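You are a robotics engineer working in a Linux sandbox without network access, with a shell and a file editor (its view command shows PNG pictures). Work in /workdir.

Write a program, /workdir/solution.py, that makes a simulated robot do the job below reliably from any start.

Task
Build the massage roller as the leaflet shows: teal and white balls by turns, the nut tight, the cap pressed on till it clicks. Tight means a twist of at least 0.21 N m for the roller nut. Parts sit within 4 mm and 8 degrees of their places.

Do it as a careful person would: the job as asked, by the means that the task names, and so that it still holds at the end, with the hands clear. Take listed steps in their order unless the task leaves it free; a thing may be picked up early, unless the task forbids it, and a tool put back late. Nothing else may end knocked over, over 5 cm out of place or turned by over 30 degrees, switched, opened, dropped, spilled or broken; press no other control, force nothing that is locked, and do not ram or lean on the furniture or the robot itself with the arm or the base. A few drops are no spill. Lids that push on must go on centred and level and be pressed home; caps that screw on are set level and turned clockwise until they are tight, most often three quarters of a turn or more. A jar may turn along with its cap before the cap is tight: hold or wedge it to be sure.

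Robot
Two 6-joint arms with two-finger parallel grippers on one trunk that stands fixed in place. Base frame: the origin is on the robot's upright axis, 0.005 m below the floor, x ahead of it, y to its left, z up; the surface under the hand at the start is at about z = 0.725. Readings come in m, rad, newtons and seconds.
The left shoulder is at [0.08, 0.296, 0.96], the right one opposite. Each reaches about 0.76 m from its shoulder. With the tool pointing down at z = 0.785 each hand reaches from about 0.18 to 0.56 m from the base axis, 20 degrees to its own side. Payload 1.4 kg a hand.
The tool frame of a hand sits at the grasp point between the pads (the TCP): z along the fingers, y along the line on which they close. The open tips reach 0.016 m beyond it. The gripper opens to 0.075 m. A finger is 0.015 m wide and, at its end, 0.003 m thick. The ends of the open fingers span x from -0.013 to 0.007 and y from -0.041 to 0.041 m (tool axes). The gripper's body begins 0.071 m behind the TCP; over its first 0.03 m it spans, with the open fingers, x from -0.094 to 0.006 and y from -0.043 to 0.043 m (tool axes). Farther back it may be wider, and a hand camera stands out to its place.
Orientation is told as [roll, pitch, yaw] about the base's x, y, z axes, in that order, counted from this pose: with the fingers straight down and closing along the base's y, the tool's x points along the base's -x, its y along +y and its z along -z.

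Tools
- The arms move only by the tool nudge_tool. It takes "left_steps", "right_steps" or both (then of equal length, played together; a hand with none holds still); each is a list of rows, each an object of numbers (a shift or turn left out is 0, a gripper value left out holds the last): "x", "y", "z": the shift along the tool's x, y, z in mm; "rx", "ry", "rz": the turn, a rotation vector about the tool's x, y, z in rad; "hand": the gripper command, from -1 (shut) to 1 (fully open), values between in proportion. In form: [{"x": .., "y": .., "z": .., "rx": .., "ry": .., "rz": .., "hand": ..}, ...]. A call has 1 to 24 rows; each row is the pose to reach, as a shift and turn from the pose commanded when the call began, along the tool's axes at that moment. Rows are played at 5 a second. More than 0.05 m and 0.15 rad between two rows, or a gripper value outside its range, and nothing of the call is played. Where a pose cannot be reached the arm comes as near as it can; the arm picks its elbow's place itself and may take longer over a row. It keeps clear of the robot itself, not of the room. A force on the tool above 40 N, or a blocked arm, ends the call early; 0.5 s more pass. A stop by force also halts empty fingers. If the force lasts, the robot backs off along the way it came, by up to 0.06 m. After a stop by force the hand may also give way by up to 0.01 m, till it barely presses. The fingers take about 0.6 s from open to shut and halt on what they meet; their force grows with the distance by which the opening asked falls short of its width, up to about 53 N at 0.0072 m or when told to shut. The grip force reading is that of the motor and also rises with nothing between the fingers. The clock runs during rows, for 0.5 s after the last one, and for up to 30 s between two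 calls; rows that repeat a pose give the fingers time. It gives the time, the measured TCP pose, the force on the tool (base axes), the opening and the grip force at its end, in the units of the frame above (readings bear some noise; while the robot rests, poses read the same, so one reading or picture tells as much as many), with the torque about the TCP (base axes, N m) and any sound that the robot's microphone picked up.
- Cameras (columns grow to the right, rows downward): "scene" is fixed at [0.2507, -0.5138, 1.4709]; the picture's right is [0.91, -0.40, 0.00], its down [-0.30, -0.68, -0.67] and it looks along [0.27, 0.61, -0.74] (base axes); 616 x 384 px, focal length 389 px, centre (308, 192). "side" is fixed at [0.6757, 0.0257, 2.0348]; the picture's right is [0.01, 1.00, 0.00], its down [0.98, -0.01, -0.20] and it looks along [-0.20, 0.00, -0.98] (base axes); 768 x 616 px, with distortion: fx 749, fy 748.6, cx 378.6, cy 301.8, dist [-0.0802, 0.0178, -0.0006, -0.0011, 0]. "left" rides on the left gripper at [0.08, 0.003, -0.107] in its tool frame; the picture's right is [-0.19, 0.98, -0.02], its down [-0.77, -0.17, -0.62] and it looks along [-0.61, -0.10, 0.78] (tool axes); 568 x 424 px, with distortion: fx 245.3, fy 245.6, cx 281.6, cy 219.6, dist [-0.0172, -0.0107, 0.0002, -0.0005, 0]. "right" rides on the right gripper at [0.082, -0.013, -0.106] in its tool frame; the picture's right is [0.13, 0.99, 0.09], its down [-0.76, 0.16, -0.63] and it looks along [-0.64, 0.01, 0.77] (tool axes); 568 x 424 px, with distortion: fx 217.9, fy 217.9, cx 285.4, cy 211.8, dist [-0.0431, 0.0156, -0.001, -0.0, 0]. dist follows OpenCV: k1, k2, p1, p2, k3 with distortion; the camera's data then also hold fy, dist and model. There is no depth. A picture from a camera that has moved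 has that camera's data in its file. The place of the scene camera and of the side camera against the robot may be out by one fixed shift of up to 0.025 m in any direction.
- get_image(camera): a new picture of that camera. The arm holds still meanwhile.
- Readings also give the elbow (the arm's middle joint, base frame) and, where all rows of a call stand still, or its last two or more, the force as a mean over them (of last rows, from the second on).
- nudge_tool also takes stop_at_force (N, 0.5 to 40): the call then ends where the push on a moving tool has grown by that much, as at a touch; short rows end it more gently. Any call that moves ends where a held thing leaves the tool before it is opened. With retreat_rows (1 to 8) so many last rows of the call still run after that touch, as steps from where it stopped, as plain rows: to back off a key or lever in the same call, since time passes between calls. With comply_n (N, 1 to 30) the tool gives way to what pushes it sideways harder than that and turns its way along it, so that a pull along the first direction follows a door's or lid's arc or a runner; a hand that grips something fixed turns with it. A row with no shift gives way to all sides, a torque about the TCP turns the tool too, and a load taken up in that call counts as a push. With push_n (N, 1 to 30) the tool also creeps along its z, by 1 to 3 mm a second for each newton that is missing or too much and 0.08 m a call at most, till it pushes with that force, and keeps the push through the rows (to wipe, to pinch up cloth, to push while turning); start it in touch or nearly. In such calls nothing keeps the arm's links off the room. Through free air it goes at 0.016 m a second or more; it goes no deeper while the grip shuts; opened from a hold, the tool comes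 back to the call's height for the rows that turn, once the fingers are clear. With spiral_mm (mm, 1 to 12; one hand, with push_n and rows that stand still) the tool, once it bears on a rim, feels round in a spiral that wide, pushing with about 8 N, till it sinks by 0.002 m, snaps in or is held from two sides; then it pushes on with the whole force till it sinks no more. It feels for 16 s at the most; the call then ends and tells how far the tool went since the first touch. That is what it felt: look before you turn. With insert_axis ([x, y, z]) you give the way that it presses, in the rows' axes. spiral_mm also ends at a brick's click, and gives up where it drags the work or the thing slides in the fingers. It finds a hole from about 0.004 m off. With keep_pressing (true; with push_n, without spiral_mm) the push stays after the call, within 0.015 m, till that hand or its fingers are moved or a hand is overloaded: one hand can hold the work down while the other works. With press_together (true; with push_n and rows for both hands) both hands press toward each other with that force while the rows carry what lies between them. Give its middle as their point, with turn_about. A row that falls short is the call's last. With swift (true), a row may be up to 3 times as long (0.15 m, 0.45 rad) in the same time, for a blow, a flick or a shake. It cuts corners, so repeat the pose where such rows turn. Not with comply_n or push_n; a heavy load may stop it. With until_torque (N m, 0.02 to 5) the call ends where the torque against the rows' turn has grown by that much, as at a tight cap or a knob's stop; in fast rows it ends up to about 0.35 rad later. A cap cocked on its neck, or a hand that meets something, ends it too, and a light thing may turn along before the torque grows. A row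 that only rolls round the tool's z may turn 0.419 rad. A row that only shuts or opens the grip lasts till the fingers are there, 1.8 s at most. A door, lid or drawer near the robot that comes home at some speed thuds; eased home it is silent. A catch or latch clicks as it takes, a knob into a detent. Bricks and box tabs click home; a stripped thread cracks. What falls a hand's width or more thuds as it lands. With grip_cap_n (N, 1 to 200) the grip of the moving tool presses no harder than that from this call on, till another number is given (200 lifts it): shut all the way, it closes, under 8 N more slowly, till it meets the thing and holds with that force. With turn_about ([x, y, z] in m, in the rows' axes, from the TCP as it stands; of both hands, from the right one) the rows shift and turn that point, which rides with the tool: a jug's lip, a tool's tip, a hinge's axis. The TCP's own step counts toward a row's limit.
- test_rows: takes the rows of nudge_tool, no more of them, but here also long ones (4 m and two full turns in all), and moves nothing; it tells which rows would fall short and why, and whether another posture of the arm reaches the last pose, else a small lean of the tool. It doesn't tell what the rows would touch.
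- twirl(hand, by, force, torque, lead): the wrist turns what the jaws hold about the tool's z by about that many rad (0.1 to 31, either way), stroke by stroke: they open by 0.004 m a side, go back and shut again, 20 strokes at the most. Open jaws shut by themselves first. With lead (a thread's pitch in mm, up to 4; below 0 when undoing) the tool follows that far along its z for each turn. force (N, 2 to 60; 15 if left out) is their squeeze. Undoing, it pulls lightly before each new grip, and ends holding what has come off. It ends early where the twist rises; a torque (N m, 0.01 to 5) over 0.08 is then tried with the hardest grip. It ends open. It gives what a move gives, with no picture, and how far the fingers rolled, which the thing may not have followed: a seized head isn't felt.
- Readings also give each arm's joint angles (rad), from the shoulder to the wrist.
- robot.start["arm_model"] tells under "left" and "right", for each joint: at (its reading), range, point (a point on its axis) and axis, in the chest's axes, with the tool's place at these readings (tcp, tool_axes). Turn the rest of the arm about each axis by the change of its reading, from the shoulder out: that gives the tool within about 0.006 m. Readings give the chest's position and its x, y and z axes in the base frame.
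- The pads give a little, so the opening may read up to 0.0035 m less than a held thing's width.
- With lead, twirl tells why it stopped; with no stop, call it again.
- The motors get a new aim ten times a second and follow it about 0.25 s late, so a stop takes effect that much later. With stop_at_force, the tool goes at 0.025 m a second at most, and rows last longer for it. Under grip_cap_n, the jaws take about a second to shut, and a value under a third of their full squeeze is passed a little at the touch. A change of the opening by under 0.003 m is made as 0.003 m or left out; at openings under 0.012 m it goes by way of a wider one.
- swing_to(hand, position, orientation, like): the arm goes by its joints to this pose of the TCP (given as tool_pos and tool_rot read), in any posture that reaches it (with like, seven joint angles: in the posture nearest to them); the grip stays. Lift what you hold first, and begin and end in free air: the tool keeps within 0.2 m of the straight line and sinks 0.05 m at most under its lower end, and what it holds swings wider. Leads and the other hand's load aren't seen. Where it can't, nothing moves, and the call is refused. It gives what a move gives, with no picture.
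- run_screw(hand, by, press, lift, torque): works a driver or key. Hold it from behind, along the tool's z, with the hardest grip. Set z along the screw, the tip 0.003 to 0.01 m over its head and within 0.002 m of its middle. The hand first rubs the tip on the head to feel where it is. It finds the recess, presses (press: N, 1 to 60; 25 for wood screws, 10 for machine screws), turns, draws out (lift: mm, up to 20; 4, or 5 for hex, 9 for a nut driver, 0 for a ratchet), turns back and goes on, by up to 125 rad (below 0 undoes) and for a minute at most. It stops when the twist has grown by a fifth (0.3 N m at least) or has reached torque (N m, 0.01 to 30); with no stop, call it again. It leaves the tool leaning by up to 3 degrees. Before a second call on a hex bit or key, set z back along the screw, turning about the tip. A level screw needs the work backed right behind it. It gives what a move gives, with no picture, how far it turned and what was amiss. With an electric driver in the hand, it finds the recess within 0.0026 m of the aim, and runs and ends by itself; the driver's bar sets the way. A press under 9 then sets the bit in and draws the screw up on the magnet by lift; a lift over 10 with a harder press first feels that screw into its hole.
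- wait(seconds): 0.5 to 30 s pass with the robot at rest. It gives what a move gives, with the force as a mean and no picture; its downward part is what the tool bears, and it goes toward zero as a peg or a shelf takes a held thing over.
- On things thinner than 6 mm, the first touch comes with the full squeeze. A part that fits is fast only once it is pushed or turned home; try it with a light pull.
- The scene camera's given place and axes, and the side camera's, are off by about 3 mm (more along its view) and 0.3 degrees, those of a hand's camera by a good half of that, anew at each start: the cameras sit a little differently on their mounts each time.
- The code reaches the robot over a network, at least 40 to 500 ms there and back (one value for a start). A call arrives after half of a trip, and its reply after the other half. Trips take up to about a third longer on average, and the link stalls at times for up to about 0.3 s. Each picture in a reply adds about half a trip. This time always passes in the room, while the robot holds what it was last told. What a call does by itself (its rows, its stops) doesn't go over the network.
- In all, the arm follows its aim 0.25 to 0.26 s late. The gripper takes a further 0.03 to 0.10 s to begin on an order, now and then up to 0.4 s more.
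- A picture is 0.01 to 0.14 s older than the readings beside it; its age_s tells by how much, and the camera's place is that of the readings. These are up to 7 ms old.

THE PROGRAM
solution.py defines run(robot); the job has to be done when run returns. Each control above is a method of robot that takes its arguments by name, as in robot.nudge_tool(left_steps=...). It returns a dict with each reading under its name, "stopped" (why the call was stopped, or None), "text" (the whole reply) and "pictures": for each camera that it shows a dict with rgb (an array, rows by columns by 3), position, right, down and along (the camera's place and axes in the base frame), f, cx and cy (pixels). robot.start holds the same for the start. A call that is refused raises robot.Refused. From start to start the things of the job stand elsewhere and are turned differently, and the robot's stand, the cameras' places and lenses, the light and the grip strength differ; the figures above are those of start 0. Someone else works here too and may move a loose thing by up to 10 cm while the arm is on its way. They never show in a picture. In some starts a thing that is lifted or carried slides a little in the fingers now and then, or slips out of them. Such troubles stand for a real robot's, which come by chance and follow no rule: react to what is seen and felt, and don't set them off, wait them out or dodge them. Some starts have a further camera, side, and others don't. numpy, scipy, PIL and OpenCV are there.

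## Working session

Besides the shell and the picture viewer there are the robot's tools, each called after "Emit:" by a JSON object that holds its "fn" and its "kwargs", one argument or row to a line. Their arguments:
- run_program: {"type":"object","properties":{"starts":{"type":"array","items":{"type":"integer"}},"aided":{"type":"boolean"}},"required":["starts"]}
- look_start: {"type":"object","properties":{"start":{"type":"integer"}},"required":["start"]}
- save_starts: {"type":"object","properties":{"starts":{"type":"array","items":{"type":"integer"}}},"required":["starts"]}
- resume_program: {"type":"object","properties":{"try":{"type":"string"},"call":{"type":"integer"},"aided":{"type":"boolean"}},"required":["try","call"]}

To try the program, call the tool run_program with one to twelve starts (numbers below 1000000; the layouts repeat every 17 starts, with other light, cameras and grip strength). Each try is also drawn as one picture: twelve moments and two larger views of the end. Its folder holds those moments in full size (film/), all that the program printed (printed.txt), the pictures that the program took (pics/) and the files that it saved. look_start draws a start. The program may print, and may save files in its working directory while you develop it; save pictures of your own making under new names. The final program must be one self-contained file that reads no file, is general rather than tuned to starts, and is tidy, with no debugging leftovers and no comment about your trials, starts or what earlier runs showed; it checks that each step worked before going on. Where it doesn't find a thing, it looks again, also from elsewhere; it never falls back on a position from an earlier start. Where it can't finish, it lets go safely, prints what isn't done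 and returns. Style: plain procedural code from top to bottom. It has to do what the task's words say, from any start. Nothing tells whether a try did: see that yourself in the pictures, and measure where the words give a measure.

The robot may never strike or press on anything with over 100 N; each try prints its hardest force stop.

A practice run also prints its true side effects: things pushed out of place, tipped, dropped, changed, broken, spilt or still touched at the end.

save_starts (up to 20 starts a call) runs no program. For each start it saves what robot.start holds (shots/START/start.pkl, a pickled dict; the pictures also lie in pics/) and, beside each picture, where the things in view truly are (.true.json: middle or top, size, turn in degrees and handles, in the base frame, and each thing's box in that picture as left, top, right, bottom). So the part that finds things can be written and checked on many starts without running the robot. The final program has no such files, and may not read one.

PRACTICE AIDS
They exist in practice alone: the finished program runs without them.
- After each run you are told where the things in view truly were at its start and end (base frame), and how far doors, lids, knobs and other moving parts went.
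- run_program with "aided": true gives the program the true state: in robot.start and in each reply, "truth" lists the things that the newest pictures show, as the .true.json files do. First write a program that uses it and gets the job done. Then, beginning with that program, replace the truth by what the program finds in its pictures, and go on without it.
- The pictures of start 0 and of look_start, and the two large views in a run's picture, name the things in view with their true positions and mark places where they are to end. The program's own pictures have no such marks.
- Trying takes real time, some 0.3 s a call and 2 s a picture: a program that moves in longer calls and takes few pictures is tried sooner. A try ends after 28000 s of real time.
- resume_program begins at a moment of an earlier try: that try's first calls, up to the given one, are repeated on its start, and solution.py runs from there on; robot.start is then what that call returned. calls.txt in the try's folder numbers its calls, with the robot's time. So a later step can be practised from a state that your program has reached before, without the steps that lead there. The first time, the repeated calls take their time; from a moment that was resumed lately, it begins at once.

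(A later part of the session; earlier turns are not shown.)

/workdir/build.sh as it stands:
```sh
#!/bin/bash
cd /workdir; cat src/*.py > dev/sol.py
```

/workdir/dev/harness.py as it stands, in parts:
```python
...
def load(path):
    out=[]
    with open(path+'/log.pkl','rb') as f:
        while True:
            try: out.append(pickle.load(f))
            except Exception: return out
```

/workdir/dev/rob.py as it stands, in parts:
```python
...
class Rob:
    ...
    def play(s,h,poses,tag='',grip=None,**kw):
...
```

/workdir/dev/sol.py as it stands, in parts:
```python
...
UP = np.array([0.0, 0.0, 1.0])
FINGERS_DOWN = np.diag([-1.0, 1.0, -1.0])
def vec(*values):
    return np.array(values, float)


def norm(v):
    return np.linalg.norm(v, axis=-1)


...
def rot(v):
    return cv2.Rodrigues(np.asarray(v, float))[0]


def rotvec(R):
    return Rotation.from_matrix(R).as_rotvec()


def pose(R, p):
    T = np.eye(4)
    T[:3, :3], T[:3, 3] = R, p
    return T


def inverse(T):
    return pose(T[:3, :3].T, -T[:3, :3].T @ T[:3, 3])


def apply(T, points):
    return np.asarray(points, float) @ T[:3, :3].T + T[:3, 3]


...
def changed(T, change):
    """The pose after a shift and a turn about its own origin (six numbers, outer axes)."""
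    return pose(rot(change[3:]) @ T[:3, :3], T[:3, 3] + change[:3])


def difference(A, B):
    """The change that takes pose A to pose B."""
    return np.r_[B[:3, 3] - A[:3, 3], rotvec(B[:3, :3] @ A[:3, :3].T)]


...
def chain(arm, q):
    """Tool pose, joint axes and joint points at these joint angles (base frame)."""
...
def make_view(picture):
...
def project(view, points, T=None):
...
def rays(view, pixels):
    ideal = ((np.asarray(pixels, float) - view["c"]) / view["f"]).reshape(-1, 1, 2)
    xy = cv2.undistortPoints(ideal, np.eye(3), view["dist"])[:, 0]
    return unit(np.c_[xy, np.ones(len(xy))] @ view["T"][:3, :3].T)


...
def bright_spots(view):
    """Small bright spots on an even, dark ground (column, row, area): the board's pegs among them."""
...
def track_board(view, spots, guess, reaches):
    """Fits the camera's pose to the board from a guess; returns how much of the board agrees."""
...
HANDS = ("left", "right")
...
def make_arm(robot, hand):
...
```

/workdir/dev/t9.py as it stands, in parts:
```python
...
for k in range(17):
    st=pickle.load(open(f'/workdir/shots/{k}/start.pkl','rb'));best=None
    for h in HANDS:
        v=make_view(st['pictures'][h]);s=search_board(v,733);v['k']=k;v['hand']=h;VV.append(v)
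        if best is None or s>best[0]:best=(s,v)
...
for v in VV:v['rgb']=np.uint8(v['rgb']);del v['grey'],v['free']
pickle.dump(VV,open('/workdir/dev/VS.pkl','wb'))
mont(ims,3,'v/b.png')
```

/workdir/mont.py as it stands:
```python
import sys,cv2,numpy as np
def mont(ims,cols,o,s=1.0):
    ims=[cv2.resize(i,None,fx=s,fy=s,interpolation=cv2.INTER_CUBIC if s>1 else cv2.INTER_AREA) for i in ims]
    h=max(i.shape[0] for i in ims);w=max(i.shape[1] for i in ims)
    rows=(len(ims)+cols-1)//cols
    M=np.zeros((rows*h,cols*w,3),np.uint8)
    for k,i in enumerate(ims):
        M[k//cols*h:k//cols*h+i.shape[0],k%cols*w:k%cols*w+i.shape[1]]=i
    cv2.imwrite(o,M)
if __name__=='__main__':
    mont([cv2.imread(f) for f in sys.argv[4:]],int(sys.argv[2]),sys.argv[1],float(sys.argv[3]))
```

View /workdir/v/a.png

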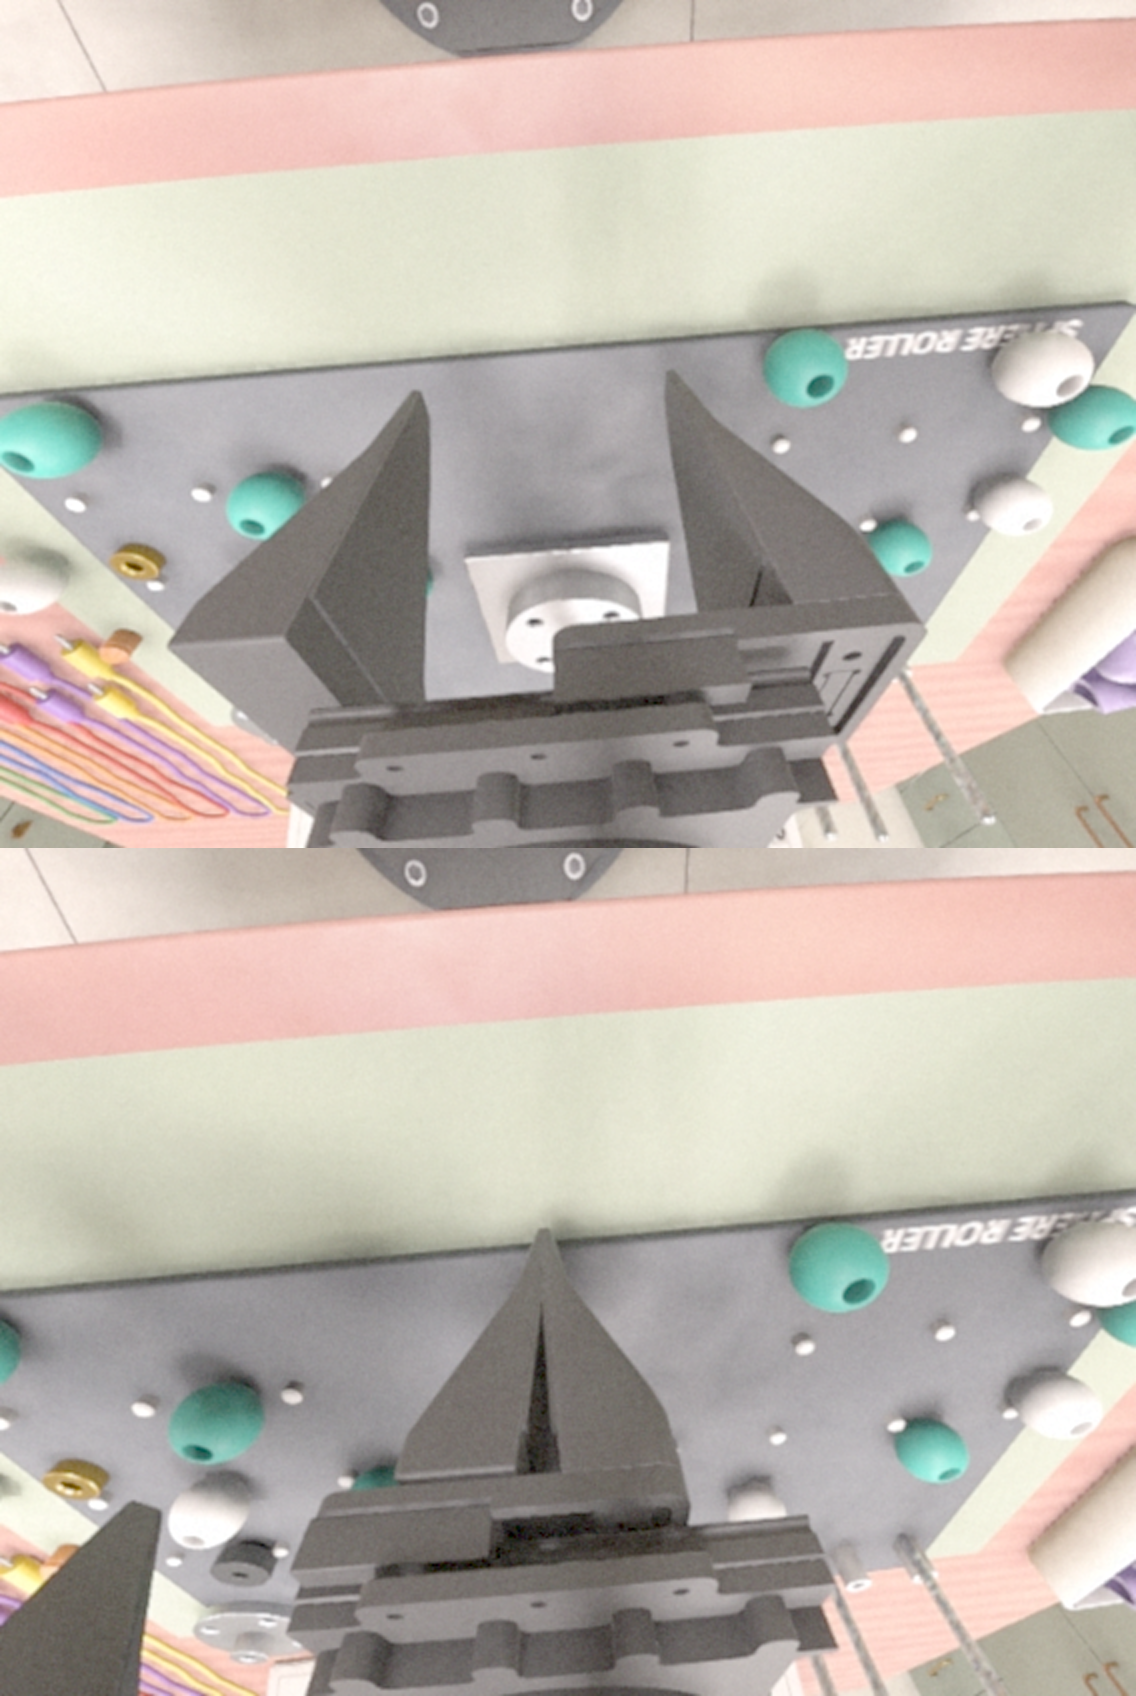

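View /workdir/v/b.png

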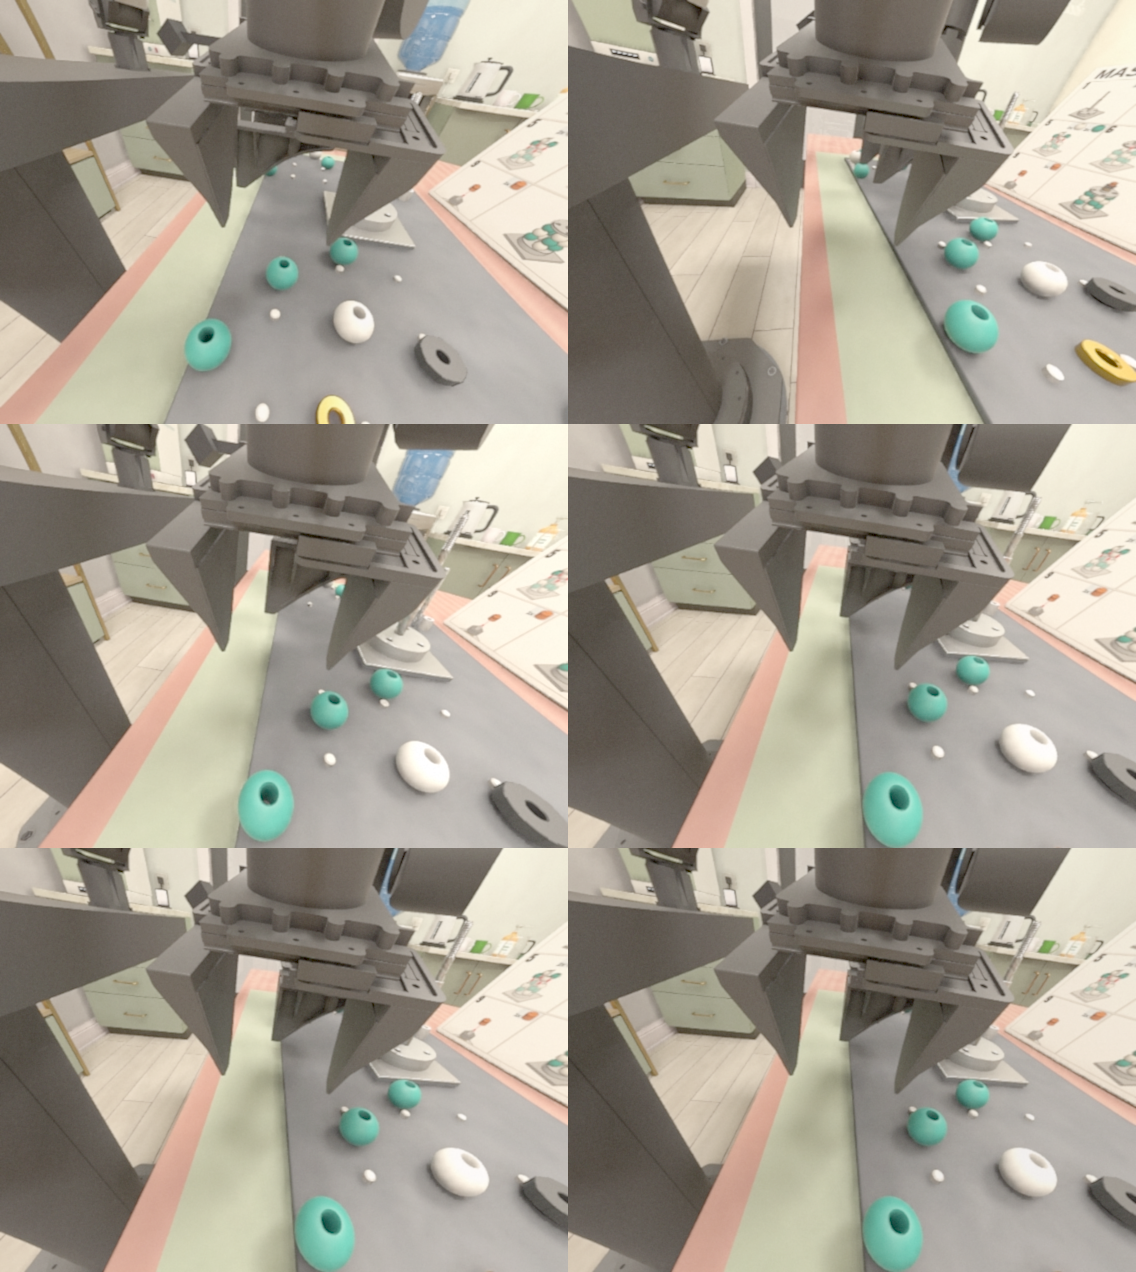

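```bash
cd /workdir && cat > dev/t11.py <<'E'
from viz import *
VS=pickle.load(open('/workdir/dev/VS.pkl','rb'));ims=[];out=[]
for k in range(17):
    st=pickle.load(open(f'/workdir/shots/{k}/start.pkl','rb'))
    v=make_view(st['pictures']['scene']);best=(0,None)
    for w in VS[2*k:2*k+2]:
        B=w['read']@inverse(w['T']);B=pose(rot(rotvec(B[:3,:3])*UP),B[:3,3]*[1,1,0]+[0,0,728])
        best=max(best,(track_board(v,bright_spots(v),inverse(B)@v['read'],(12,12,8,8,5,3,2)),v['T']),key=lambda b:b[0])
    v['T']=best[1];B=v['read']@inverse(v['T']);print(k,best[0],B[:3,3],rotvec(B[:3,:3]),'side' in st['pictures']);out.append(B)
    X,Y=np.meshgrid(np.arange(400,-300,-3.),np.arange(650,-500,-3.),indexing='ij')
    im=np.uint8(cv2.remap(v['rgb'],np.float32(project(v,np.dstack([X,Y,X*0-8]))),None,cv2.INTER_LINEAR)[...,::-1]).copy();cv2.putText(im,str(k),(3,13),0,.5,(0,0,255))
    im[int((400-200)/3),::3]=(0,0,255);im[::3,int((650-400)/3)]=(0,0,255);ims.append(im)
mont(ims,3,'v/b.png');pickle.dump(out,open('/workdir/dev/B.pkl','wb'))
E
python3 dev/t11.py
```

```text
0 545.0 [509.84  42.13 740.65] [-0.    0.   -0.08] True
1 586.0 [536.67 -49.58 725.38] [ 0.    0.01 -0.05] True
2 625.0 [545.36  -5.27 729.58] [ 0.  -0.  -0.1] True
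3 470.0 [ 498.98 -119.42  727.87] [-0.    0.   -0.11] True
4 546.0 [561.08 -99.21 723.27] [-0.01  0.   -0.06] True
5 682.0 [453.1  -67.91 726.54] [ 0.01 -0.    0.02] True
6 419.0 [468.23   1.8  728.19] [ 0.   -0.   -0.03] True
7 602.0 [491.45  -9.38 740.25] [-0.   -0.   -0.09] True
8 537.0 [461.97 -11.06 738.72] [ 0.   -0.   -0.03] True
9 604.0 [524.4  130.62 730.15] [ 0.   -0.    0.09] True
10 525.0 [459.31 -19.63 721.95] [ 0.    0.   -0.05] True
11 569.0 [499.72 -48.88 737.1 ] [-0.   -0.01 -0.02] True
12 610.0 [519.24  49.45 730.98] [-0.   -0.   -0.06] True
13 410.0 [475.8  -35.68 726.03] [ 0.    0.01 -0.06] True
14 584.0 [482.02  18.26 729.39] [ 0.   -0.01 -0.01] True
15 536.0 [507.08  18.4  729.43] [ 0.   -0.    0.06] True
16 388.0 [466.17 121.83 721.27] [0.01 0.   0.08] True
```

View /workdir/v/b.png

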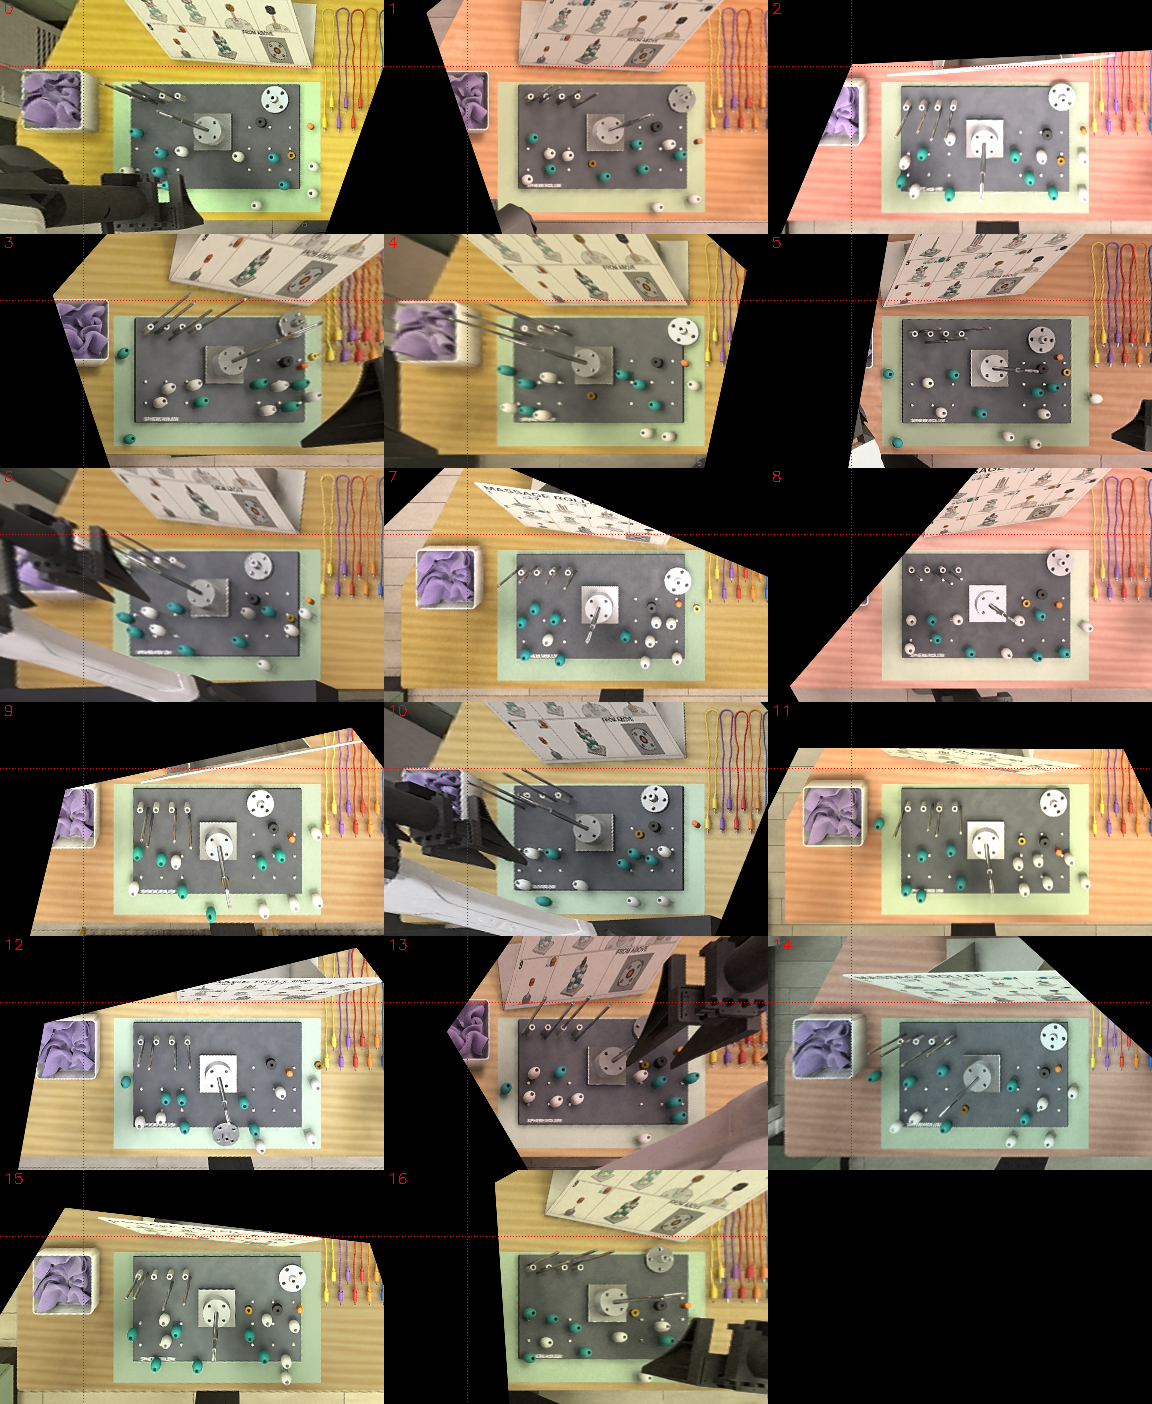

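```bash
cd /workdir && cat > dev/t12.py <<'E'
from viz import *
A,V=pickle.load(open('runs/009_start2/log.pkl','rb'))
v=dict(V[57],T=A['left']['mount'])
def tri(name,po,ps,sg):
    e=v['T'][:3,3];d=rays(v,(vec(po,ps)-.5)/2);E=[e-vec(0,sg*37.3,0),e]
    M=[np.eye(3)-np.outer(x,x) for x in d];X=np.linalg.solve(sum(M),sum(m@x for m,x in zip(M,E)));print(name,X,norm(M[0]@(X-E[0])))
tri('tipL',(419,390),(542,380),-1);tri('tipR',(671,370),(548,380),1)
tri('kneeL',(190,610),(405,587),-1);tri('kneeR',(840,525),(650,540),1)
tri('cornerR',(897,592),(677,612),1);tri('corner2R',(925,630),(688,660),1)
tri('rack',(556,630),(325,645),1)
def onplane(name,p,y):
    e=v['T'][:3,3];d=rays(v,(vec(p)-.5)/2)[0];print(name,e+d*(y-e[1])/d[1])
for p in[(421,390),(429,415),(430,500),(428,600),(425,697),(315,597),(287,637),(370,485),(385,697)]:onplane('innerL %s'%(p,),p,-37.3)
for p in[(668,372),(665,400),(680,500),(698,610),(700,440),(765,565),(790,603)]:onplane('innerR %s'%(p,),p,37.3)
E
python3 dev/t12.py
```

```text
tipL [ 7.99 -0.43 13.22] 0.015452285991018853
tipR [ 8.21  1.42 12.51] 0.013915094281627263
kneeL [ 10.83 -22.81 -57.92] 0.48660706261001635
kneeR [  7.12  21.32 -49.05] 0.18090084386680907
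cornerR [  7.44  23.1  -64.29] 0.04565328745369501
corner2R [  7.85  22.96 -71.79] 0.47945239464786443
rack [  8.87 -34.29 -65.95] 0.3084470949502416
innerL (421, 390) [  7.71 -37.3   13.63]
innerL (429, 415) [ -1.67 -37.3   13.68]
innerL (430, 500) [-19.3  -37.3   -6.11]
innerL (428, 600) [-35.97 -37.3  -29.06]
innerL (425, 697) [-49.41 -37.3  -49.19]
innerL (315, 597) [ 12.4  -37.3  -58.97]
innerL (287, 637) [ 14.58 -37.3  -67.1 ]
innerL (370, 485) [ 11.29 -37.3  -30.98]
innerL (385, 697) [-25.01 -37.3  -59.23]
innerR (668, 372) [ 8.91 37.3  10.3 ]
innerR (665, 400) [-2.3  37.3  12.09]
innerR (680, 500) [-20.5   37.3  -13.55]
innerR (698, 610) [-36.02  37.3  -39.08]
innerR (700, 440) [ 10.88  37.3  -24.56]
innerR (765, 565) [ 15.24  37.3  -62.16]
innerR (790, 603) [ 17.72  37.3  -70.39]
```

```bash
cd /workdir && cat > dev/t12.py <<'E'
from viz import *
A,V=pickle.load(open('runs/009_start2/log.pkl','rb'))
ims=[]
def grid(im,s):
    im=np.ascontiguousarray(np.uint8(255*(np.clip(im,0,255)/255.)**.5)[...,::-1]);im[::10*s,::2]=(0,0,255);im[::2,::10*s]=(0,0,255);return im
for i,h in((61,'left'),(8,'right')):
    v=dict(V[i],T=A[h]['mount']);Z,Y=np.meshgrid(np.arange(20,-90,-.2),np.arange(-50,50,.2),indexing='ij')
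    ims.append(grid(cv2.remap(v['rgb'],np.float32(project(v,np.dstack([Y*0+8.5,Y,Z]))),None,cv2.INTER_CUBIC),5))
for i,h,y in((57,'left',-37.3),(58,'right',37.3)):
    v=dict(V[i],T=A[h]['mount']);Z,X=np.meshgrid(np.arange(20,-90,-.2),np.arange(-80,20,.2),indexing='ij')
    ims.append(grid(cv2.remap(v['rgb'],np.float32(project(v,np.dstack([X,X*0+y,Z]))),None,cv2.INTER_CUBIC),5))
mont(ims,2,'v/a.png')
E
python3 dev/t12.py
```

```text
(no output)
```

View /workdir/v/a.png

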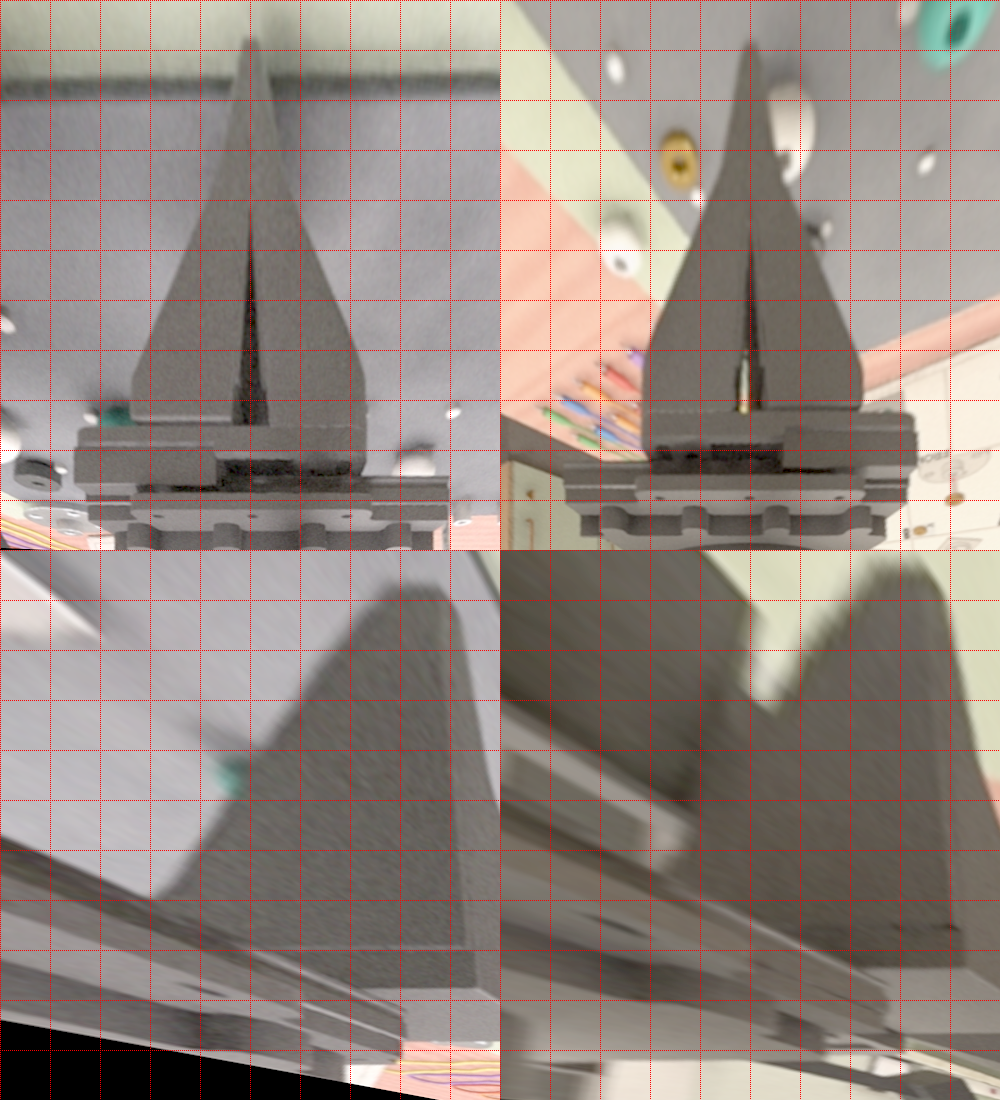

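```bash
cd /workdir
cat > dev/t13.py <<'E'
from viz import *
class R:pass
for k in (0,5):
  r=R();r.start=pickle.load(open(f'/workdir/shots/{k}/start.pkl','rb'))
  for h in HANDS:
    a=make_arm(r,h);np.set_printoptions(precision=3)
    T,ax,pt=chain(a,vec(0,0,0,0,np.pi/2,0));print(h,a['range'].T);print(np.c_[ax,pt]);print(T[:3]);print(a['mount'][:3])
E
python3 dev/t13.py
```

```text
left [[-2.583 -1.536  0.035 -1.536  0.035 -2.059]
 [ 3.019  2.059  3.054  1.536  3.107  2.059]]
[[   0.       0.      -1.      60.12   299.776  919.1  ]
 [   0.       1.       0.      80.104  299.725  960.   ]
 [   0.       1.       0.      80.144  299.727 1224.017]
 [   0.       1.       0.      20.209  299.734 1468.992]
 [  -1.       0.      -0.     -19.337  299.798 1542.941]
 [   0.      -0.      -1.      20.165  299.772 1578.293]]
[[   1.       0.      -0.      64.196]
 [  -0.       1.       0.     299.839]
 [   0.      -0.       1.    1709.217]]
[[  -0.192   -0.767   -0.613   80.703]
 [   0.981   -0.165   -0.102    2.907]
 [  -0.023   -0.62     0.784 -105.956]]
right [[-2.583 -1.536  0.035 -1.536  0.035 -2.059]
 [ 3.019  2.059  3.054  1.536  3.107  2.059]]
[[   0.       0.       1.      59.88  -300.224  919.1  ]
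 [   0.       1.       0.      79.891 -300.172  960.   ]
 [   0.       1.       0.      79.924 -300.213 1224.036]
 [   0.       1.       0.      19.959 -300.171 1468.931]
 [   1.      -0.       0.     -19.551 -300.173 1542.953]
 [  -0.      -0.       1.      19.888 -300.243 1578.236]]
[[   1.       0.       0.      63.969]
 [  -0.       1.      -0.    -300.21 ]
 [  -0.       0.       1.    1709.262]]
[[   0.127   -0.756   -0.642   81.4  ]
 [   0.987    0.158    0.009  -11.982]
 [   0.095   -0.635    0.767 -104.715]]
left [[-2.583 -1.536  0.035 -1.536  0.035 -2.059]
 [ 3.019  2.059  3.054  1.536  3.107  2.059]]
[[   0.       0.      -1.      60.12   299.976  919.1  ]
 [   0.       1.       0.      80.114  299.999  960.   ]
 [   0.       1.      -0.      80.142  299.955 1224.046]
 [   0.       1.      -0.      20.194  299.923 1469.006]
 [  -1.       0.      -0.     -19.271  299.991 1543.009]
 [   0.      -0.      -1.      20.174  300.017 1578.314]]
[[   1.       0.      -0.      64.177]
 [  -0.       1.       0.     299.949]
 [   0.      -0.       1.    1709.319]]
[[  -0.187   -0.822   -0.538   80.84 ]
 [   0.981   -0.183   -0.062    5.077]
 [  -0.047   -0.54     0.84  -105.252]]
right [[-2.583 -1.536  0.035 -1.536  0.035 -2.059]
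 [ 3.019  2.059  3.054  1.536  3.107  2.059]]
[[   0.       0.       1.      59.88  -300.024  919.1  ]
 [   0.       1.       0.      79.841 -299.963  960.   ]
 [   0.       1.      -0.      79.862 -300.003 1224.009]
 [   0.       1.       0.      19.872 -299.944 1469.006]
 [   1.      -0.      -0.     -19.651 -300.02  1543.027]
 [   0.       0.       1.      19.859 -300.022 1578.308]]
[[   1.       0.       0.      63.907]
 [  -0.       1.       0.    -299.993]
 [  -0.      -0.       1.    1709.3  ]]
[[   0.132   -0.797   -0.589   82.236]
 [   0.991    0.108    0.076  -12.39 ]
 [   0.003   -0.594    0.805 -104.665]]
```

```bash
cd /workdir && cat > dev/t13.py <<'E'
from viz import *
for k in range(17):
  s=pickle.load(open(f'/workdir/shots/{k}/start.pkl','rb'))
  print(k,*[(s[h+'_tool_pos'],s[h+'_tool_rot']) for h in HANDS],s['pictures']['scene']['position'],s['pictures']['scene']['f'],s['pictures']['scene']['rgb'].shape[:2],[round(s['pictures'][h]['f']) for h in HANDS])
E
python3 dev/t13.py; grep -o '"stopped[^}]*' -r runs/*/calls.txt | head; head -c 600 runs/003_start0/calls.txt; grep -n swing runs/*/calls.txt | head -5
```

```text
0 ([0.3127, 0.2422, 0.9972], [0.002, -0.002, -0.005]) ([0.2679, -0.0519, 0.9586], [-0.014, -0.007, 0.012]) [ 0.25 -0.51  1.47] 389.1 (384, 616) [245, 218]
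1 ([0.2637, 0.4607, 1.01], [0.002, -0.005, 0.009]) ([0.3252, -0.5213, 0.9456], [-0.013, -0.003, -0.009]) [0.34 0.6  1.62] 527.5 (384, 616) [254, 252]
2 ([0.3038, 0.1404, 0.9548], [0.007, -0.011, -0.011]) ([0.2532, -0.4741, 0.9774], [0.0, 0.004, -0.009]) [ 1.12 -0.1   1.41] 487.2 (384, 616) [227, 199]
3 ([0.2628, 0.0645, 0.9966], [-0.01, 0.006, -0.01]) ([0.365, -0.2571, 0.9488], [0.011, -0.004, 0.002]) [0.28 0.6  1.28] 442.5 (384, 616) [225, 254]
4 ([0.3015, 0.1431, 0.9945], [-0.01, 0.002, -0.003]) ([0.3087, -0.1221, 1.0049], [0.011, 0.002, 0.01]) [ 0.3  -0.79  1.3 ] 440.1 (384, 616) [202, 208]
5 ([0.3542, 0.4782, 0.9554], [0.012, -0.005, 0.01]) ([0.3232, -0.2248, 0.976], [0.01, 0.002, 0.002]) [0.48 0.57 1.62] 527.5 (384, 616) [215, 263]
6 ([0.2623, 0.4628, 0.9867], [0.005, 0.012, 0.007]) ([0.3, -0.1429, 0.9816], [0.012, 0.005, 0.007]) [-0.19 -1.19  1.66] 527.5 (384, 616) [224, 231]
7 ([0.3577, 0.2326, 0.9585], [0.008, -0.003, -0.005]) ([0.2691, -0.071, 1.0189], [0.009, -0.028, 0.002]) [ 0.9  -0.19  1.52] 434.7 (384, 616) [233, 217]
8 ([0.2982, 0.1456, 0.9882], [-0.011, 0.004, -0.011]) ([0.2734, -0.447, 1.0073], [-0.005, 0.002, -0.009]) [0.71 0.33 1.58] 464.4 (384, 616) [233, 262]
9 ([0.3705, 0.364, 0.9484], [0.009, -0.003, -0.017]) ([0.3108, -0.3664, 0.9749], [-0.004, 0.019, -0.007]) [1.1  0.29 1.38] 490.4 (384, 616) [270, 229]
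10 ([0.3354, 0.205, 0.9455], [-0.012, 0.005, -0.007]) ([0.2687, -0.0395, 0.9469], [0.0, -0.005, 0.016]) [-0.04 -0.92  1.54] 527.5 (384, 616) [252, 245]
11 ([0.3504, 0.1825, 0.9607], [-0.007, -0.002, -0.004]) ([0.2614, -0.0676, 0.9853], [0.012, 0.005, 0.01]) [1.04 0.01 1.45] 449.9 (384, 616) [258, 242]
12 ([0.3008, 0.2586, 0.9516], [0.01, -0.005, -0.005]) ([0.3066, -0.376, 0.9549], [0.003, 0.016, -0.012]) [1.05 0.14 1.47] 474.3 (384, 616) [233, 207]
13 ([0.3106, 0.1218, 0.9911], [0.003, -0.005, -0.012]) ([0.3367, -0.2052, 0.9663], [0.01, -0.002, 0.002]) [0.09 0.57 1.35] 527.5 (384, 616) [250, 280]
14 ([0.3355, 0.2107, 0.9752], [0.007, -0.003, -0.007]) ([0.3617, -0.468, 0.9488], [-0.016, -0.007, -0.01]) [ 0.95 -0.44  1.47] 427.4 (384, 616) [224, 238]
15 ([0.3501, 0.1797, 0.9496], [-0.009, 0.0, -0.007]) ([0.3106, -0.115, 0.9503], [0.012, 0.005, 0.011]) [1.05 0.01 1.43] 479.6 (384, 616) [249, 198]
16 ([0.302, 0.2557, 0.9735], [0.005, -0.005, -0.003]) ([0.2688, -0.0242, 0.9498], [0.009, 0.007, 0.012]) [0.33 0.77 1.35] 508.7 (384, 616) [265, 234]
1 2.0 s nudge_tool
2 3.7 s wait
3 9.4 s wait
4 10.3 s nudge_tool
5 11.2 s nudge_tool
6 12.2 s nudge_tool
7 13.1 s nudge_tool
8 14.0 s nudge_tool
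9 14.9 s nudge_tool
10 15.9 s nudge_tool
11 16.8 s nudge_tool
12 17.7 s nudge_tool
13 18.6 s nudge_tool
14 19.6 s nudge_tool
15 20.5 s nudge_tool
16 21.4 s nudge_tool
17 22.5 s nudge_tool
18 23.5 s nudge_tool
19 24.4 s nudge_tool
20 25.4 s nudge_tool
21 26.3 s nudge_tool
22 27.3 s nudge_tool
23 28.2 s nudge_tool
24 29.2 s nudge_tool
25 30.1 s nudge_tool
26 31.1 s nudge_tool
27 32.0 s nudge_tool
28 33.0 s nudge_tool
29 33.9 s nudge_tool
30 34.8 s nudgeruns/003_start0/calls.txt:140:140 147.8 s swing_to
runs/007_start0/calls.txt:3:3 6.6 s swing_to
runs/007_start0/calls.txt:5:5 9.2 s swing_to
runs/007_start0/calls.txt:7:7 11.9 s swing_to
runs/007_start0/calls.txt:9:9 14.6 s swing_to
```

```bash
cd /workdir && mkdir -p old && cp -r src old/src1 && cat > src/00_head.py <<'E'
"""Builds the massage roller: four rods, three layers of balls, top disc, washer, nut and cap.

Lengths are in mm and angles in rad. Places are told in the frame of the kit's board: the origin
lies on the board's top under the centre post, x points away from the robot, y to its left, z up.
The cameras are located against the board in every picture; that also calibrates the arms, whose
own readings are some degrees out. One hand fits a part while the other watches from the side.
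"""
import itertools

import cv2
import numpy as np
from scipy.spatial import ConvexHull
from scipy.spatial.transform import Rotation

# ---------------------------------------------------------------- the kit's dimensions

BOARD = (-165.0, 145.0, 250.0)      # near edge, far edge, half width
MAT = (-235.0, 155.0, 310.0)
MAT_Z, TABLE_Z = -6.8, -8.0
PEGS = np.array([(x, y, 5.8) for y in (-225, -165, -105, 105, 165, 225) for x in (-110, -48, 14.7)
                 if y < 0 or x < 0])
SOCKETS = np.array([(100.0, y, 23.2) for y in (90, 135, 180, 225)])
FOOT_HALF, FOOT_TOP = 54.2, 10.1    # the square foot of the roller's base
DRUM_RADIUS, DRUM_TOP = 39.3, 28.2  # the round part with the rods' holes
SHOULDER_Z, POST_TOP = 110.4, 166.3
HOLES = 20.7 * np.array([(1, -1, 0), (1, 1, 0), (-1, -1, 0), (-1, 1, 0)])

# Each shape is made of solids round its z axis (radius, from z, to z) and has holes (x, y, z, radius).
SHAPES = {
    "base": {"solids": [(DRUM_RADIUS, FOOT_TOP, DRUM_TOP), (6.1, DRUM_TOP, SHOULDER_Z), (3.8, SHOULDER_Z, POST_TOP)],
             "holes": [(x, y, DRUM_TOP, 4.4) for x, y, _ in HOLES]},
    "rod": {"solids": [(3.9, -53.0, 53.0)], "holes": []},
    "ball": {"solids": [(15.2, -13.6, 13.6)], "holes": [(0, 0, -13.6, 5.4), (0, 0, 13.6, 5.4)], "sphere": 1},
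    "disc": {"solids": [(39.3, -14.5, -6.2), (11.8, -6.2, 6.2)],
             "holes": [(x, y, -6.2, 5.6) for x, y, _ in HOLES] + [(0, 0, 6.2, 4.7)]},
    "washer": {"solids": [(10.8, -4.0, 4.0)], "holes": [(0, 0, -4.0, 5.0), (0, 0, 4.0, 5.0)]},
    "nut": {"solids": [(9.0, -10.0, -5.5), (14.7, -5.5, 5.5)], "holes": [(0, 0, -10.0, 4.3), (0, 0, 5.5, 4.3)]},
    "cap": {"solids": [(8.4, -8.0, 5.8), (5.0, 5.8, 8.0)], "holes": [(0, 0, -8.0, 4.5)]},
}
E
cat > src/20_kin.py <<'E'


# ---------------------------------------------------------------- the arms' build

HANDS = ("left", "right")
JOINTS = [0, 1, 3, 4, 5, 6]                        # the seven readings include one dummy
RAISED = vec(0, 0, 0, 0, np.pi / 2, 0)             # the readings of an arm that points straight up
# From the shoulder of such an arm: a point on each joint's axis, and last the TCP.
ARM_POINTS = vec((0, 0, 0), (20, 0, 0), (20, 0, 264), (-40, 0, 509), (-40, 0, 583), (-40, 0, 618), (4, 0, 749.3))
LINK_MASS = vec(1.3, 0.9, 0.45, 0.4, 0.6)          # kg, rough: only shapes the sag model
STIFFNESS = vec(80, 80, 80, 10, 10, 10) * 1000     # N mm per rad


def read_pose(reply, hand):
    R = Rotation.from_euler("xyz", reply[hand + "_tool_rot"]).as_matrix() @ FINGERS_DOWN
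    return pose(R, 1000 * np.array(reply[hand + "_tool_pos"]))


def tilted(yaw, pitch):
    """Tool axes with the fingers leaning by pitch toward the heading yaw, closing level."""
    return rot(yaw * UP) @ rot(vec(0, -pitch, 0)) @ FINGERS_DOWN


def chain(arm, q):
    """Tool pose, joint axes and joint points at these joint angles (base frame)."""
    R, axes, points = np.eye(3), [], [arm["shoulder"]]
    for axis, link, angle in zip(arm["axes"], np.diff(ARM_POINTS, axis=0), q - RAISED):
        axes.append(R @ axis)
        R = R @ rot(axis * angle)
        points.append(points[-1] + R @ link)
    return pose(R, points[-1]), np.array(axes), np.array(points[:-1])


def forward(arm, q):
    return chain(arm, q)[0]


def jacobian(axes, points, spot):
    """How each joint shifts a spot that rides with the tool, and how it turns the tool."""
    return np.vstack([np.cross(axes, spot - points).T, axes.T])


def joints_for(arm, goal):
    """The joint angles, elbow up and not stretched, for a tool pose in the base frame, or None."""
    links = np.diff(ARM_POINTS, axis=0)
    offset, upper, fore, short = norm(links[:4])
    wrist = apply(goal, ARM_POINTS[4] - ARM_POINTS[6]) - arm["shoulder"]
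    heading = np.arctan2(wrist[1], wrist[0])
    R = rot(-heading * UP) @ goal[:3, :3]
    lean, bend, roll = np.arctan2(R[0, 2], R[2, 2]) % (2 * np.pi), -np.arcsin(R[1, 2]), np.arctan2(R[1, 0], R[1, 1])
    out, high = np.hypot(*wrist[:2]) - offset - short * np.sin(lean), wrist[2] - short * np.cos(lean)
    cosine = (out ** 2 + high ** 2 - upper ** 2 - fore ** 2) / (2 * upper * fore)
    if abs(cosine) > 0.93:
        return None
    elbow = np.arccos(cosine)
    lift = np.arctan2(out, high) - np.arctan2(fore * np.sin(elbow), upper + fore * cosine)
    elbow -= np.arctan2(links[2, 0], links[2, 2])
    return RAISED + vec(heading, lift, elbow, lean - lift - elbow, bend, roll) * arm["axes"].sum(1)


def weight_torques(arm, q):
    """The torque of the arm's own weight about each joint, N m."""
    T, axes, points = chain(arm, q)
    centres = np.vstack([(points[1:-1] + points[2:]) / 2, apply(T, vec(-40, 0, -95))])
    borne = np.triu(np.tile(LINK_MASS, (6, 1)), -1)
    levers = borne @ centres - borne.sum(1)[:, None] * points
    return 0.00981 * (levers[:, 0] * axes[:, 1] - levers[:, 1] * axes[:, 0])


def block(*sections):
    """The corners and face planes of a convex body given by sections (z, x from, x to, y from, y to)."""
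    corners = vec(*[(x, y, s[0]) for s in sections for x in s[1:3] for y in s[3:]])
    return corners, np.unique(ConvexHull(corners).equations.round(6), axis=0)


# The hand in tool axes; the finger is the one at +y, with the gripper shut.
FINGER = [block((15.5, -3, 7, 0, 3), (-14, -25, 8, 0, 7.5)),
          block((-14, -25, 8, 0, 7.5), (-55, -55, 9, 0, 23), (-73, -68, 9, 0, 23))]
PALM = [block((-64, -10, 9, -37, 37), (-75, -10, 9, -37, 37)),
        block((-71, -95, 7, -44, 44), (-101, -95, 7, -44, 44)),
        block((-101, -78, -10, -34, 34), (-150, -78, -10, -34, 34))]


def hand_corners(gap):
    """The corners of each convex piece of a hand with this opening."""
    fingers = [(corners + (0, gap / 2, 0)) * (1, side, 1) for corners, _ in FINGER for side in (1, -1)]
    return fingers + [corners for corners, _ in PALM]
E
cat > src/40_arms.py <<'E'


# ---------------------------------------------------------------- where the hands truly are

# How far each of an arm's errors may go: its base and its camera (shift, turn), then for each
# joint the offset, the sag per N m and the play.
ERROR_SPREAD = np.r_[np.repeat([15, 0.01, 0.1], [3, 2, 1]), np.repeat([0.7, 0.002], 3),
                     np.repeat([0.05, 0.005, 0.002], 6)]
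READING_SPREAD = np.repeat([0.1, 8e-4, 8e-4], [3, 3, 6])


def make_arm(robot, hand):
    start, side = robot.start, 1 if hand == "left" else -1
    model = start["arm_model"][hand]
    picture = start["pictures"].get(hand) or robot.get_image(camera=hand)["pictures"][hand]
    arm = {"robot": robot, "hand": hand, "side": side, "range": np.array(model["range"])[JOINTS].T,
           "shoulder": 1000 * np.array(start["chest position"]) + (60, 300 * side, 0),
           "axes": np.eye(3)[[2, 1, 1, 1, 0, 2]] * (-side, 1, -side),
           "mount": inverse(read_pose(start, hand)) @ make_view(picture)["read"],
           "base": np.eye(4), "errors": np.zeros(30), "sightings": [], "offset": np.zeros(6),
           "aim": np.array(model["at"])[JOINTS], "held": None,
           "drag": vec((6, 28, 18, 12, 9, 7), (6, 21, 19, 12, 9, 7)) / 1000}
    take_reading(arm, start)
    return arm


def take_reading(arm, reply):
    hand = arm["hand"]
    q = np.array(reply[hand + "_joint angles"])[JOINTS]
    T, axes, points = chain(arm, q)
    miss = np.r_[difference(T, read_pose(reply, hand)), np.zeros(6)]
    J = np.vstack([jacobian(axes, points, T[:3, 3]), np.eye(6)])
    arm["q"] = q + np.linalg.lstsq(J / READING_SPREAD[:, None], miss / READING_SPREAD, rcond=None)[0]
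    arm["gap"], arm["reply"] = 1000 * reply[hand + "_finger_gap"], reply


def joint_loads(arm, q, strain):
    return np.array([np.ones(6), weight_torques(arm, q), np.tanh(strain / 0.003)])


def true_chain(arm, q, loads=None):
    """Tool pose, joint axes and joint points that truly go with these readings (board frame)."""
    loads = joint_loads(arm, q, np.zeros(6)) if loads is None else loads
    base = changed(arm["base"], arm["errors"][:6])
    T, axes, points = chain(arm, q + (arm["errors"][12:].reshape(3, 6) * loads).sum(0))
    return base @ T, axes @ base[:3, :3].T, apply(base, points)


def tool_at(arm, q):
    return changed(true_chain(arm, q)[0], arm["offset"])


def tool_now(arm):
    return tool_at(arm, arm["q"])


def camera_mount(arm):
    return changed(arm["mount"], arm["errors"][6:12])


def calibrate(arm, view):
    """Adds a located picture to the arm's sightings and fits the arm's errors to them all."""
    q = arm["q"]
    spread = 4 * np.linalg.inv(view["certainty"]) + np.diag(np.repeat([0.4, 0.0012], 3) ** 2)
    others = [s for s in arm["sightings"] if norm(s[0] - q) > 0.12]
    latest = (q, joint_loads(arm, q, q - arm["aim"]), view["T"], np.linalg.inv(spread))
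    arm["sightings"] = others[:8] + others[8:][-30:] + [latest]
    for _ in range(3 if len(others) < 6 else 1):
        H, g = np.diag(ERROR_SPREAD ** -2.0), -arm["errors"] / ERROR_SPREAD ** 2
        for q, loads, seen, weight in arm["sightings"]:
            tool, axes, points = true_chain(arm, q, loads)
            camera = tool @ camera_mount(arm)
            by_base = np.eye(6)
            by_base[:3, 3:] = np.cross(np.eye(3), camera[:3, 3] - arm["base"][:3, 3]).T
            by_joint = jacobian(axes, points, camera[:3, 3])
            J = np.hstack([by_base, np.kron(np.eye(2), tool[:3, :3])] + [by_joint * load for load in loads])
            H, g = H + J.T @ weight @ J, g + J.T @ weight @ difference(camera, seen)
        arm["errors"] = arm["errors"] + np.linalg.solve(H, g)


def reach(arm, goal):
    """The joint readings at which the tool truly has the goal pose; None if it is out of reach."""
    true = joints_for(arm, inverse(changed(arm["base"], arm["errors"][:6])) @ changed(goal, -arm["offset"]))
    if true is None:
        return None
    q = true - arm["errors"][12:18]
    q = q - arm["errors"][18:24] * weight_torques(arm, q)
    return q if ((q > arm["range"][0] + 0.05) & (q < arm["range"][1] - 0.05)).all() else None
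E
cat > dev/t14.py <<'E'
from viz import *
import time
class R:pass
A,V=pickle.load(open('runs/009_start2/log.pkl','rb'))
r=R();r.start=pickle.load(open(f'/workdir/shots/2/start.pkl','rb'));B={h:make_arm(r,h) for h in HANDS}
for v in V[:14]+V[57:61]:
    a=B[v['hand']];q=np.array(v['r'][v['hand']+'_joint angles'])[JOINTS]
    print(difference(forward(a,q),read_pose(v['r'],v['hand']))*[1,1,1,1e3,1e3,1e3],np.abs(joints_for(a,forward(a,q))-q).max()<1e-9,weight_torques(a,q))
t=time.time();[reach(a,forward(a,q)) for _ in range(1000)];print(time.time()-t)
E
./build.sh; python3 dev/t14.py
```

```text
[-0.14 -0.   -0.58  0.94  0.93  0.86] True [0.   8.57 4.8  0.11 0.01 0.  ]
[ 0.13 -0.    0.2   0.72 -0.68  0.38] True [ 0.   10.39  4.91  0.26 -0.02 -0.  ]
[-0.24  0.35  0.   -0.68 -0.44 -0.12] True [ 0.    8.88  4.63  0.    0.01 -0.  ]
[ 0.07 -0.14  0.36  0.8  -0.05 -1.38] True [0.   8.38 4.68 0.37 0.05 0.  ]
[-0.2   0.01  0.51 -1.64 -1.74 -0.04] True [ 0.   10.53  4.89  0.21  0.1   0.  ]
[ 0.01 -0.16  0.17  0.3  -1.35  1.07] True [ 0.    7.93  4.67  0.01 -0.02  0.  ]
[-0.24 -0.06 -0.03  0.1  -0.87 -1.88] True [ 0.    7.61  4.73  0.09  0.03 -0.  ]
[ 0.04  0.52 -0.21 -0.43 -0.6   0.95] True [ 0.    9.59  4.92  0.22 -0.01 -0.  ]
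[-0.2  -0.36 -0.38 -0.35 -0.49 -0.41] True [ 0.    8.14  4.56 -0.    0.04 -0.  ]
[ 0.41  0.06  0.04  0.16 -1.15  1.26] True [ 0.    7.18  4.51  0.38  0.05 -0.  ]
[ 0.12 -0.08 -0.1   0.51  0.19  0.67] True [0.   9.29 4.92 0.23 0.11 0.  ]
[-0.53  0.44  0.03  1.14  0.75 -0.79] True [ 0.    6.35  4.6  -0.01  0.   -0.  ]
[-0.1   0.26 -0.49  0.14  1.84 -0.77] True [ 0.    9.72  5.12  0.66  0.   -0.  ]
[-0.51 -0.2   0.01  0.84  1.33 -2.27] True [ 0.    9.72  5.12  0.66 -0.    0.  ]
[ 0.36  0.54 -0.01 -0.33 -0.8  -0.09] True [ 0.   10.47  4.36  0.01  0.01 -0.  ]
[ 0.05  0.83  0.39  0.93 -0.86  2.46] True [ 0.    8.15  4.21  0.19  0.12 -0.  ]
[-0.57  0.35 -0.2   0.04  2.15  0.96] True [ 0.    5.36  3.5   0.44  0.11 -0.  ]
[-0.83  0.11 -0.24 -0.24  1.56 -1.02] True [0.   7.34 3.98 0.32 0.12 0.  ]
0.19272565841674805
```

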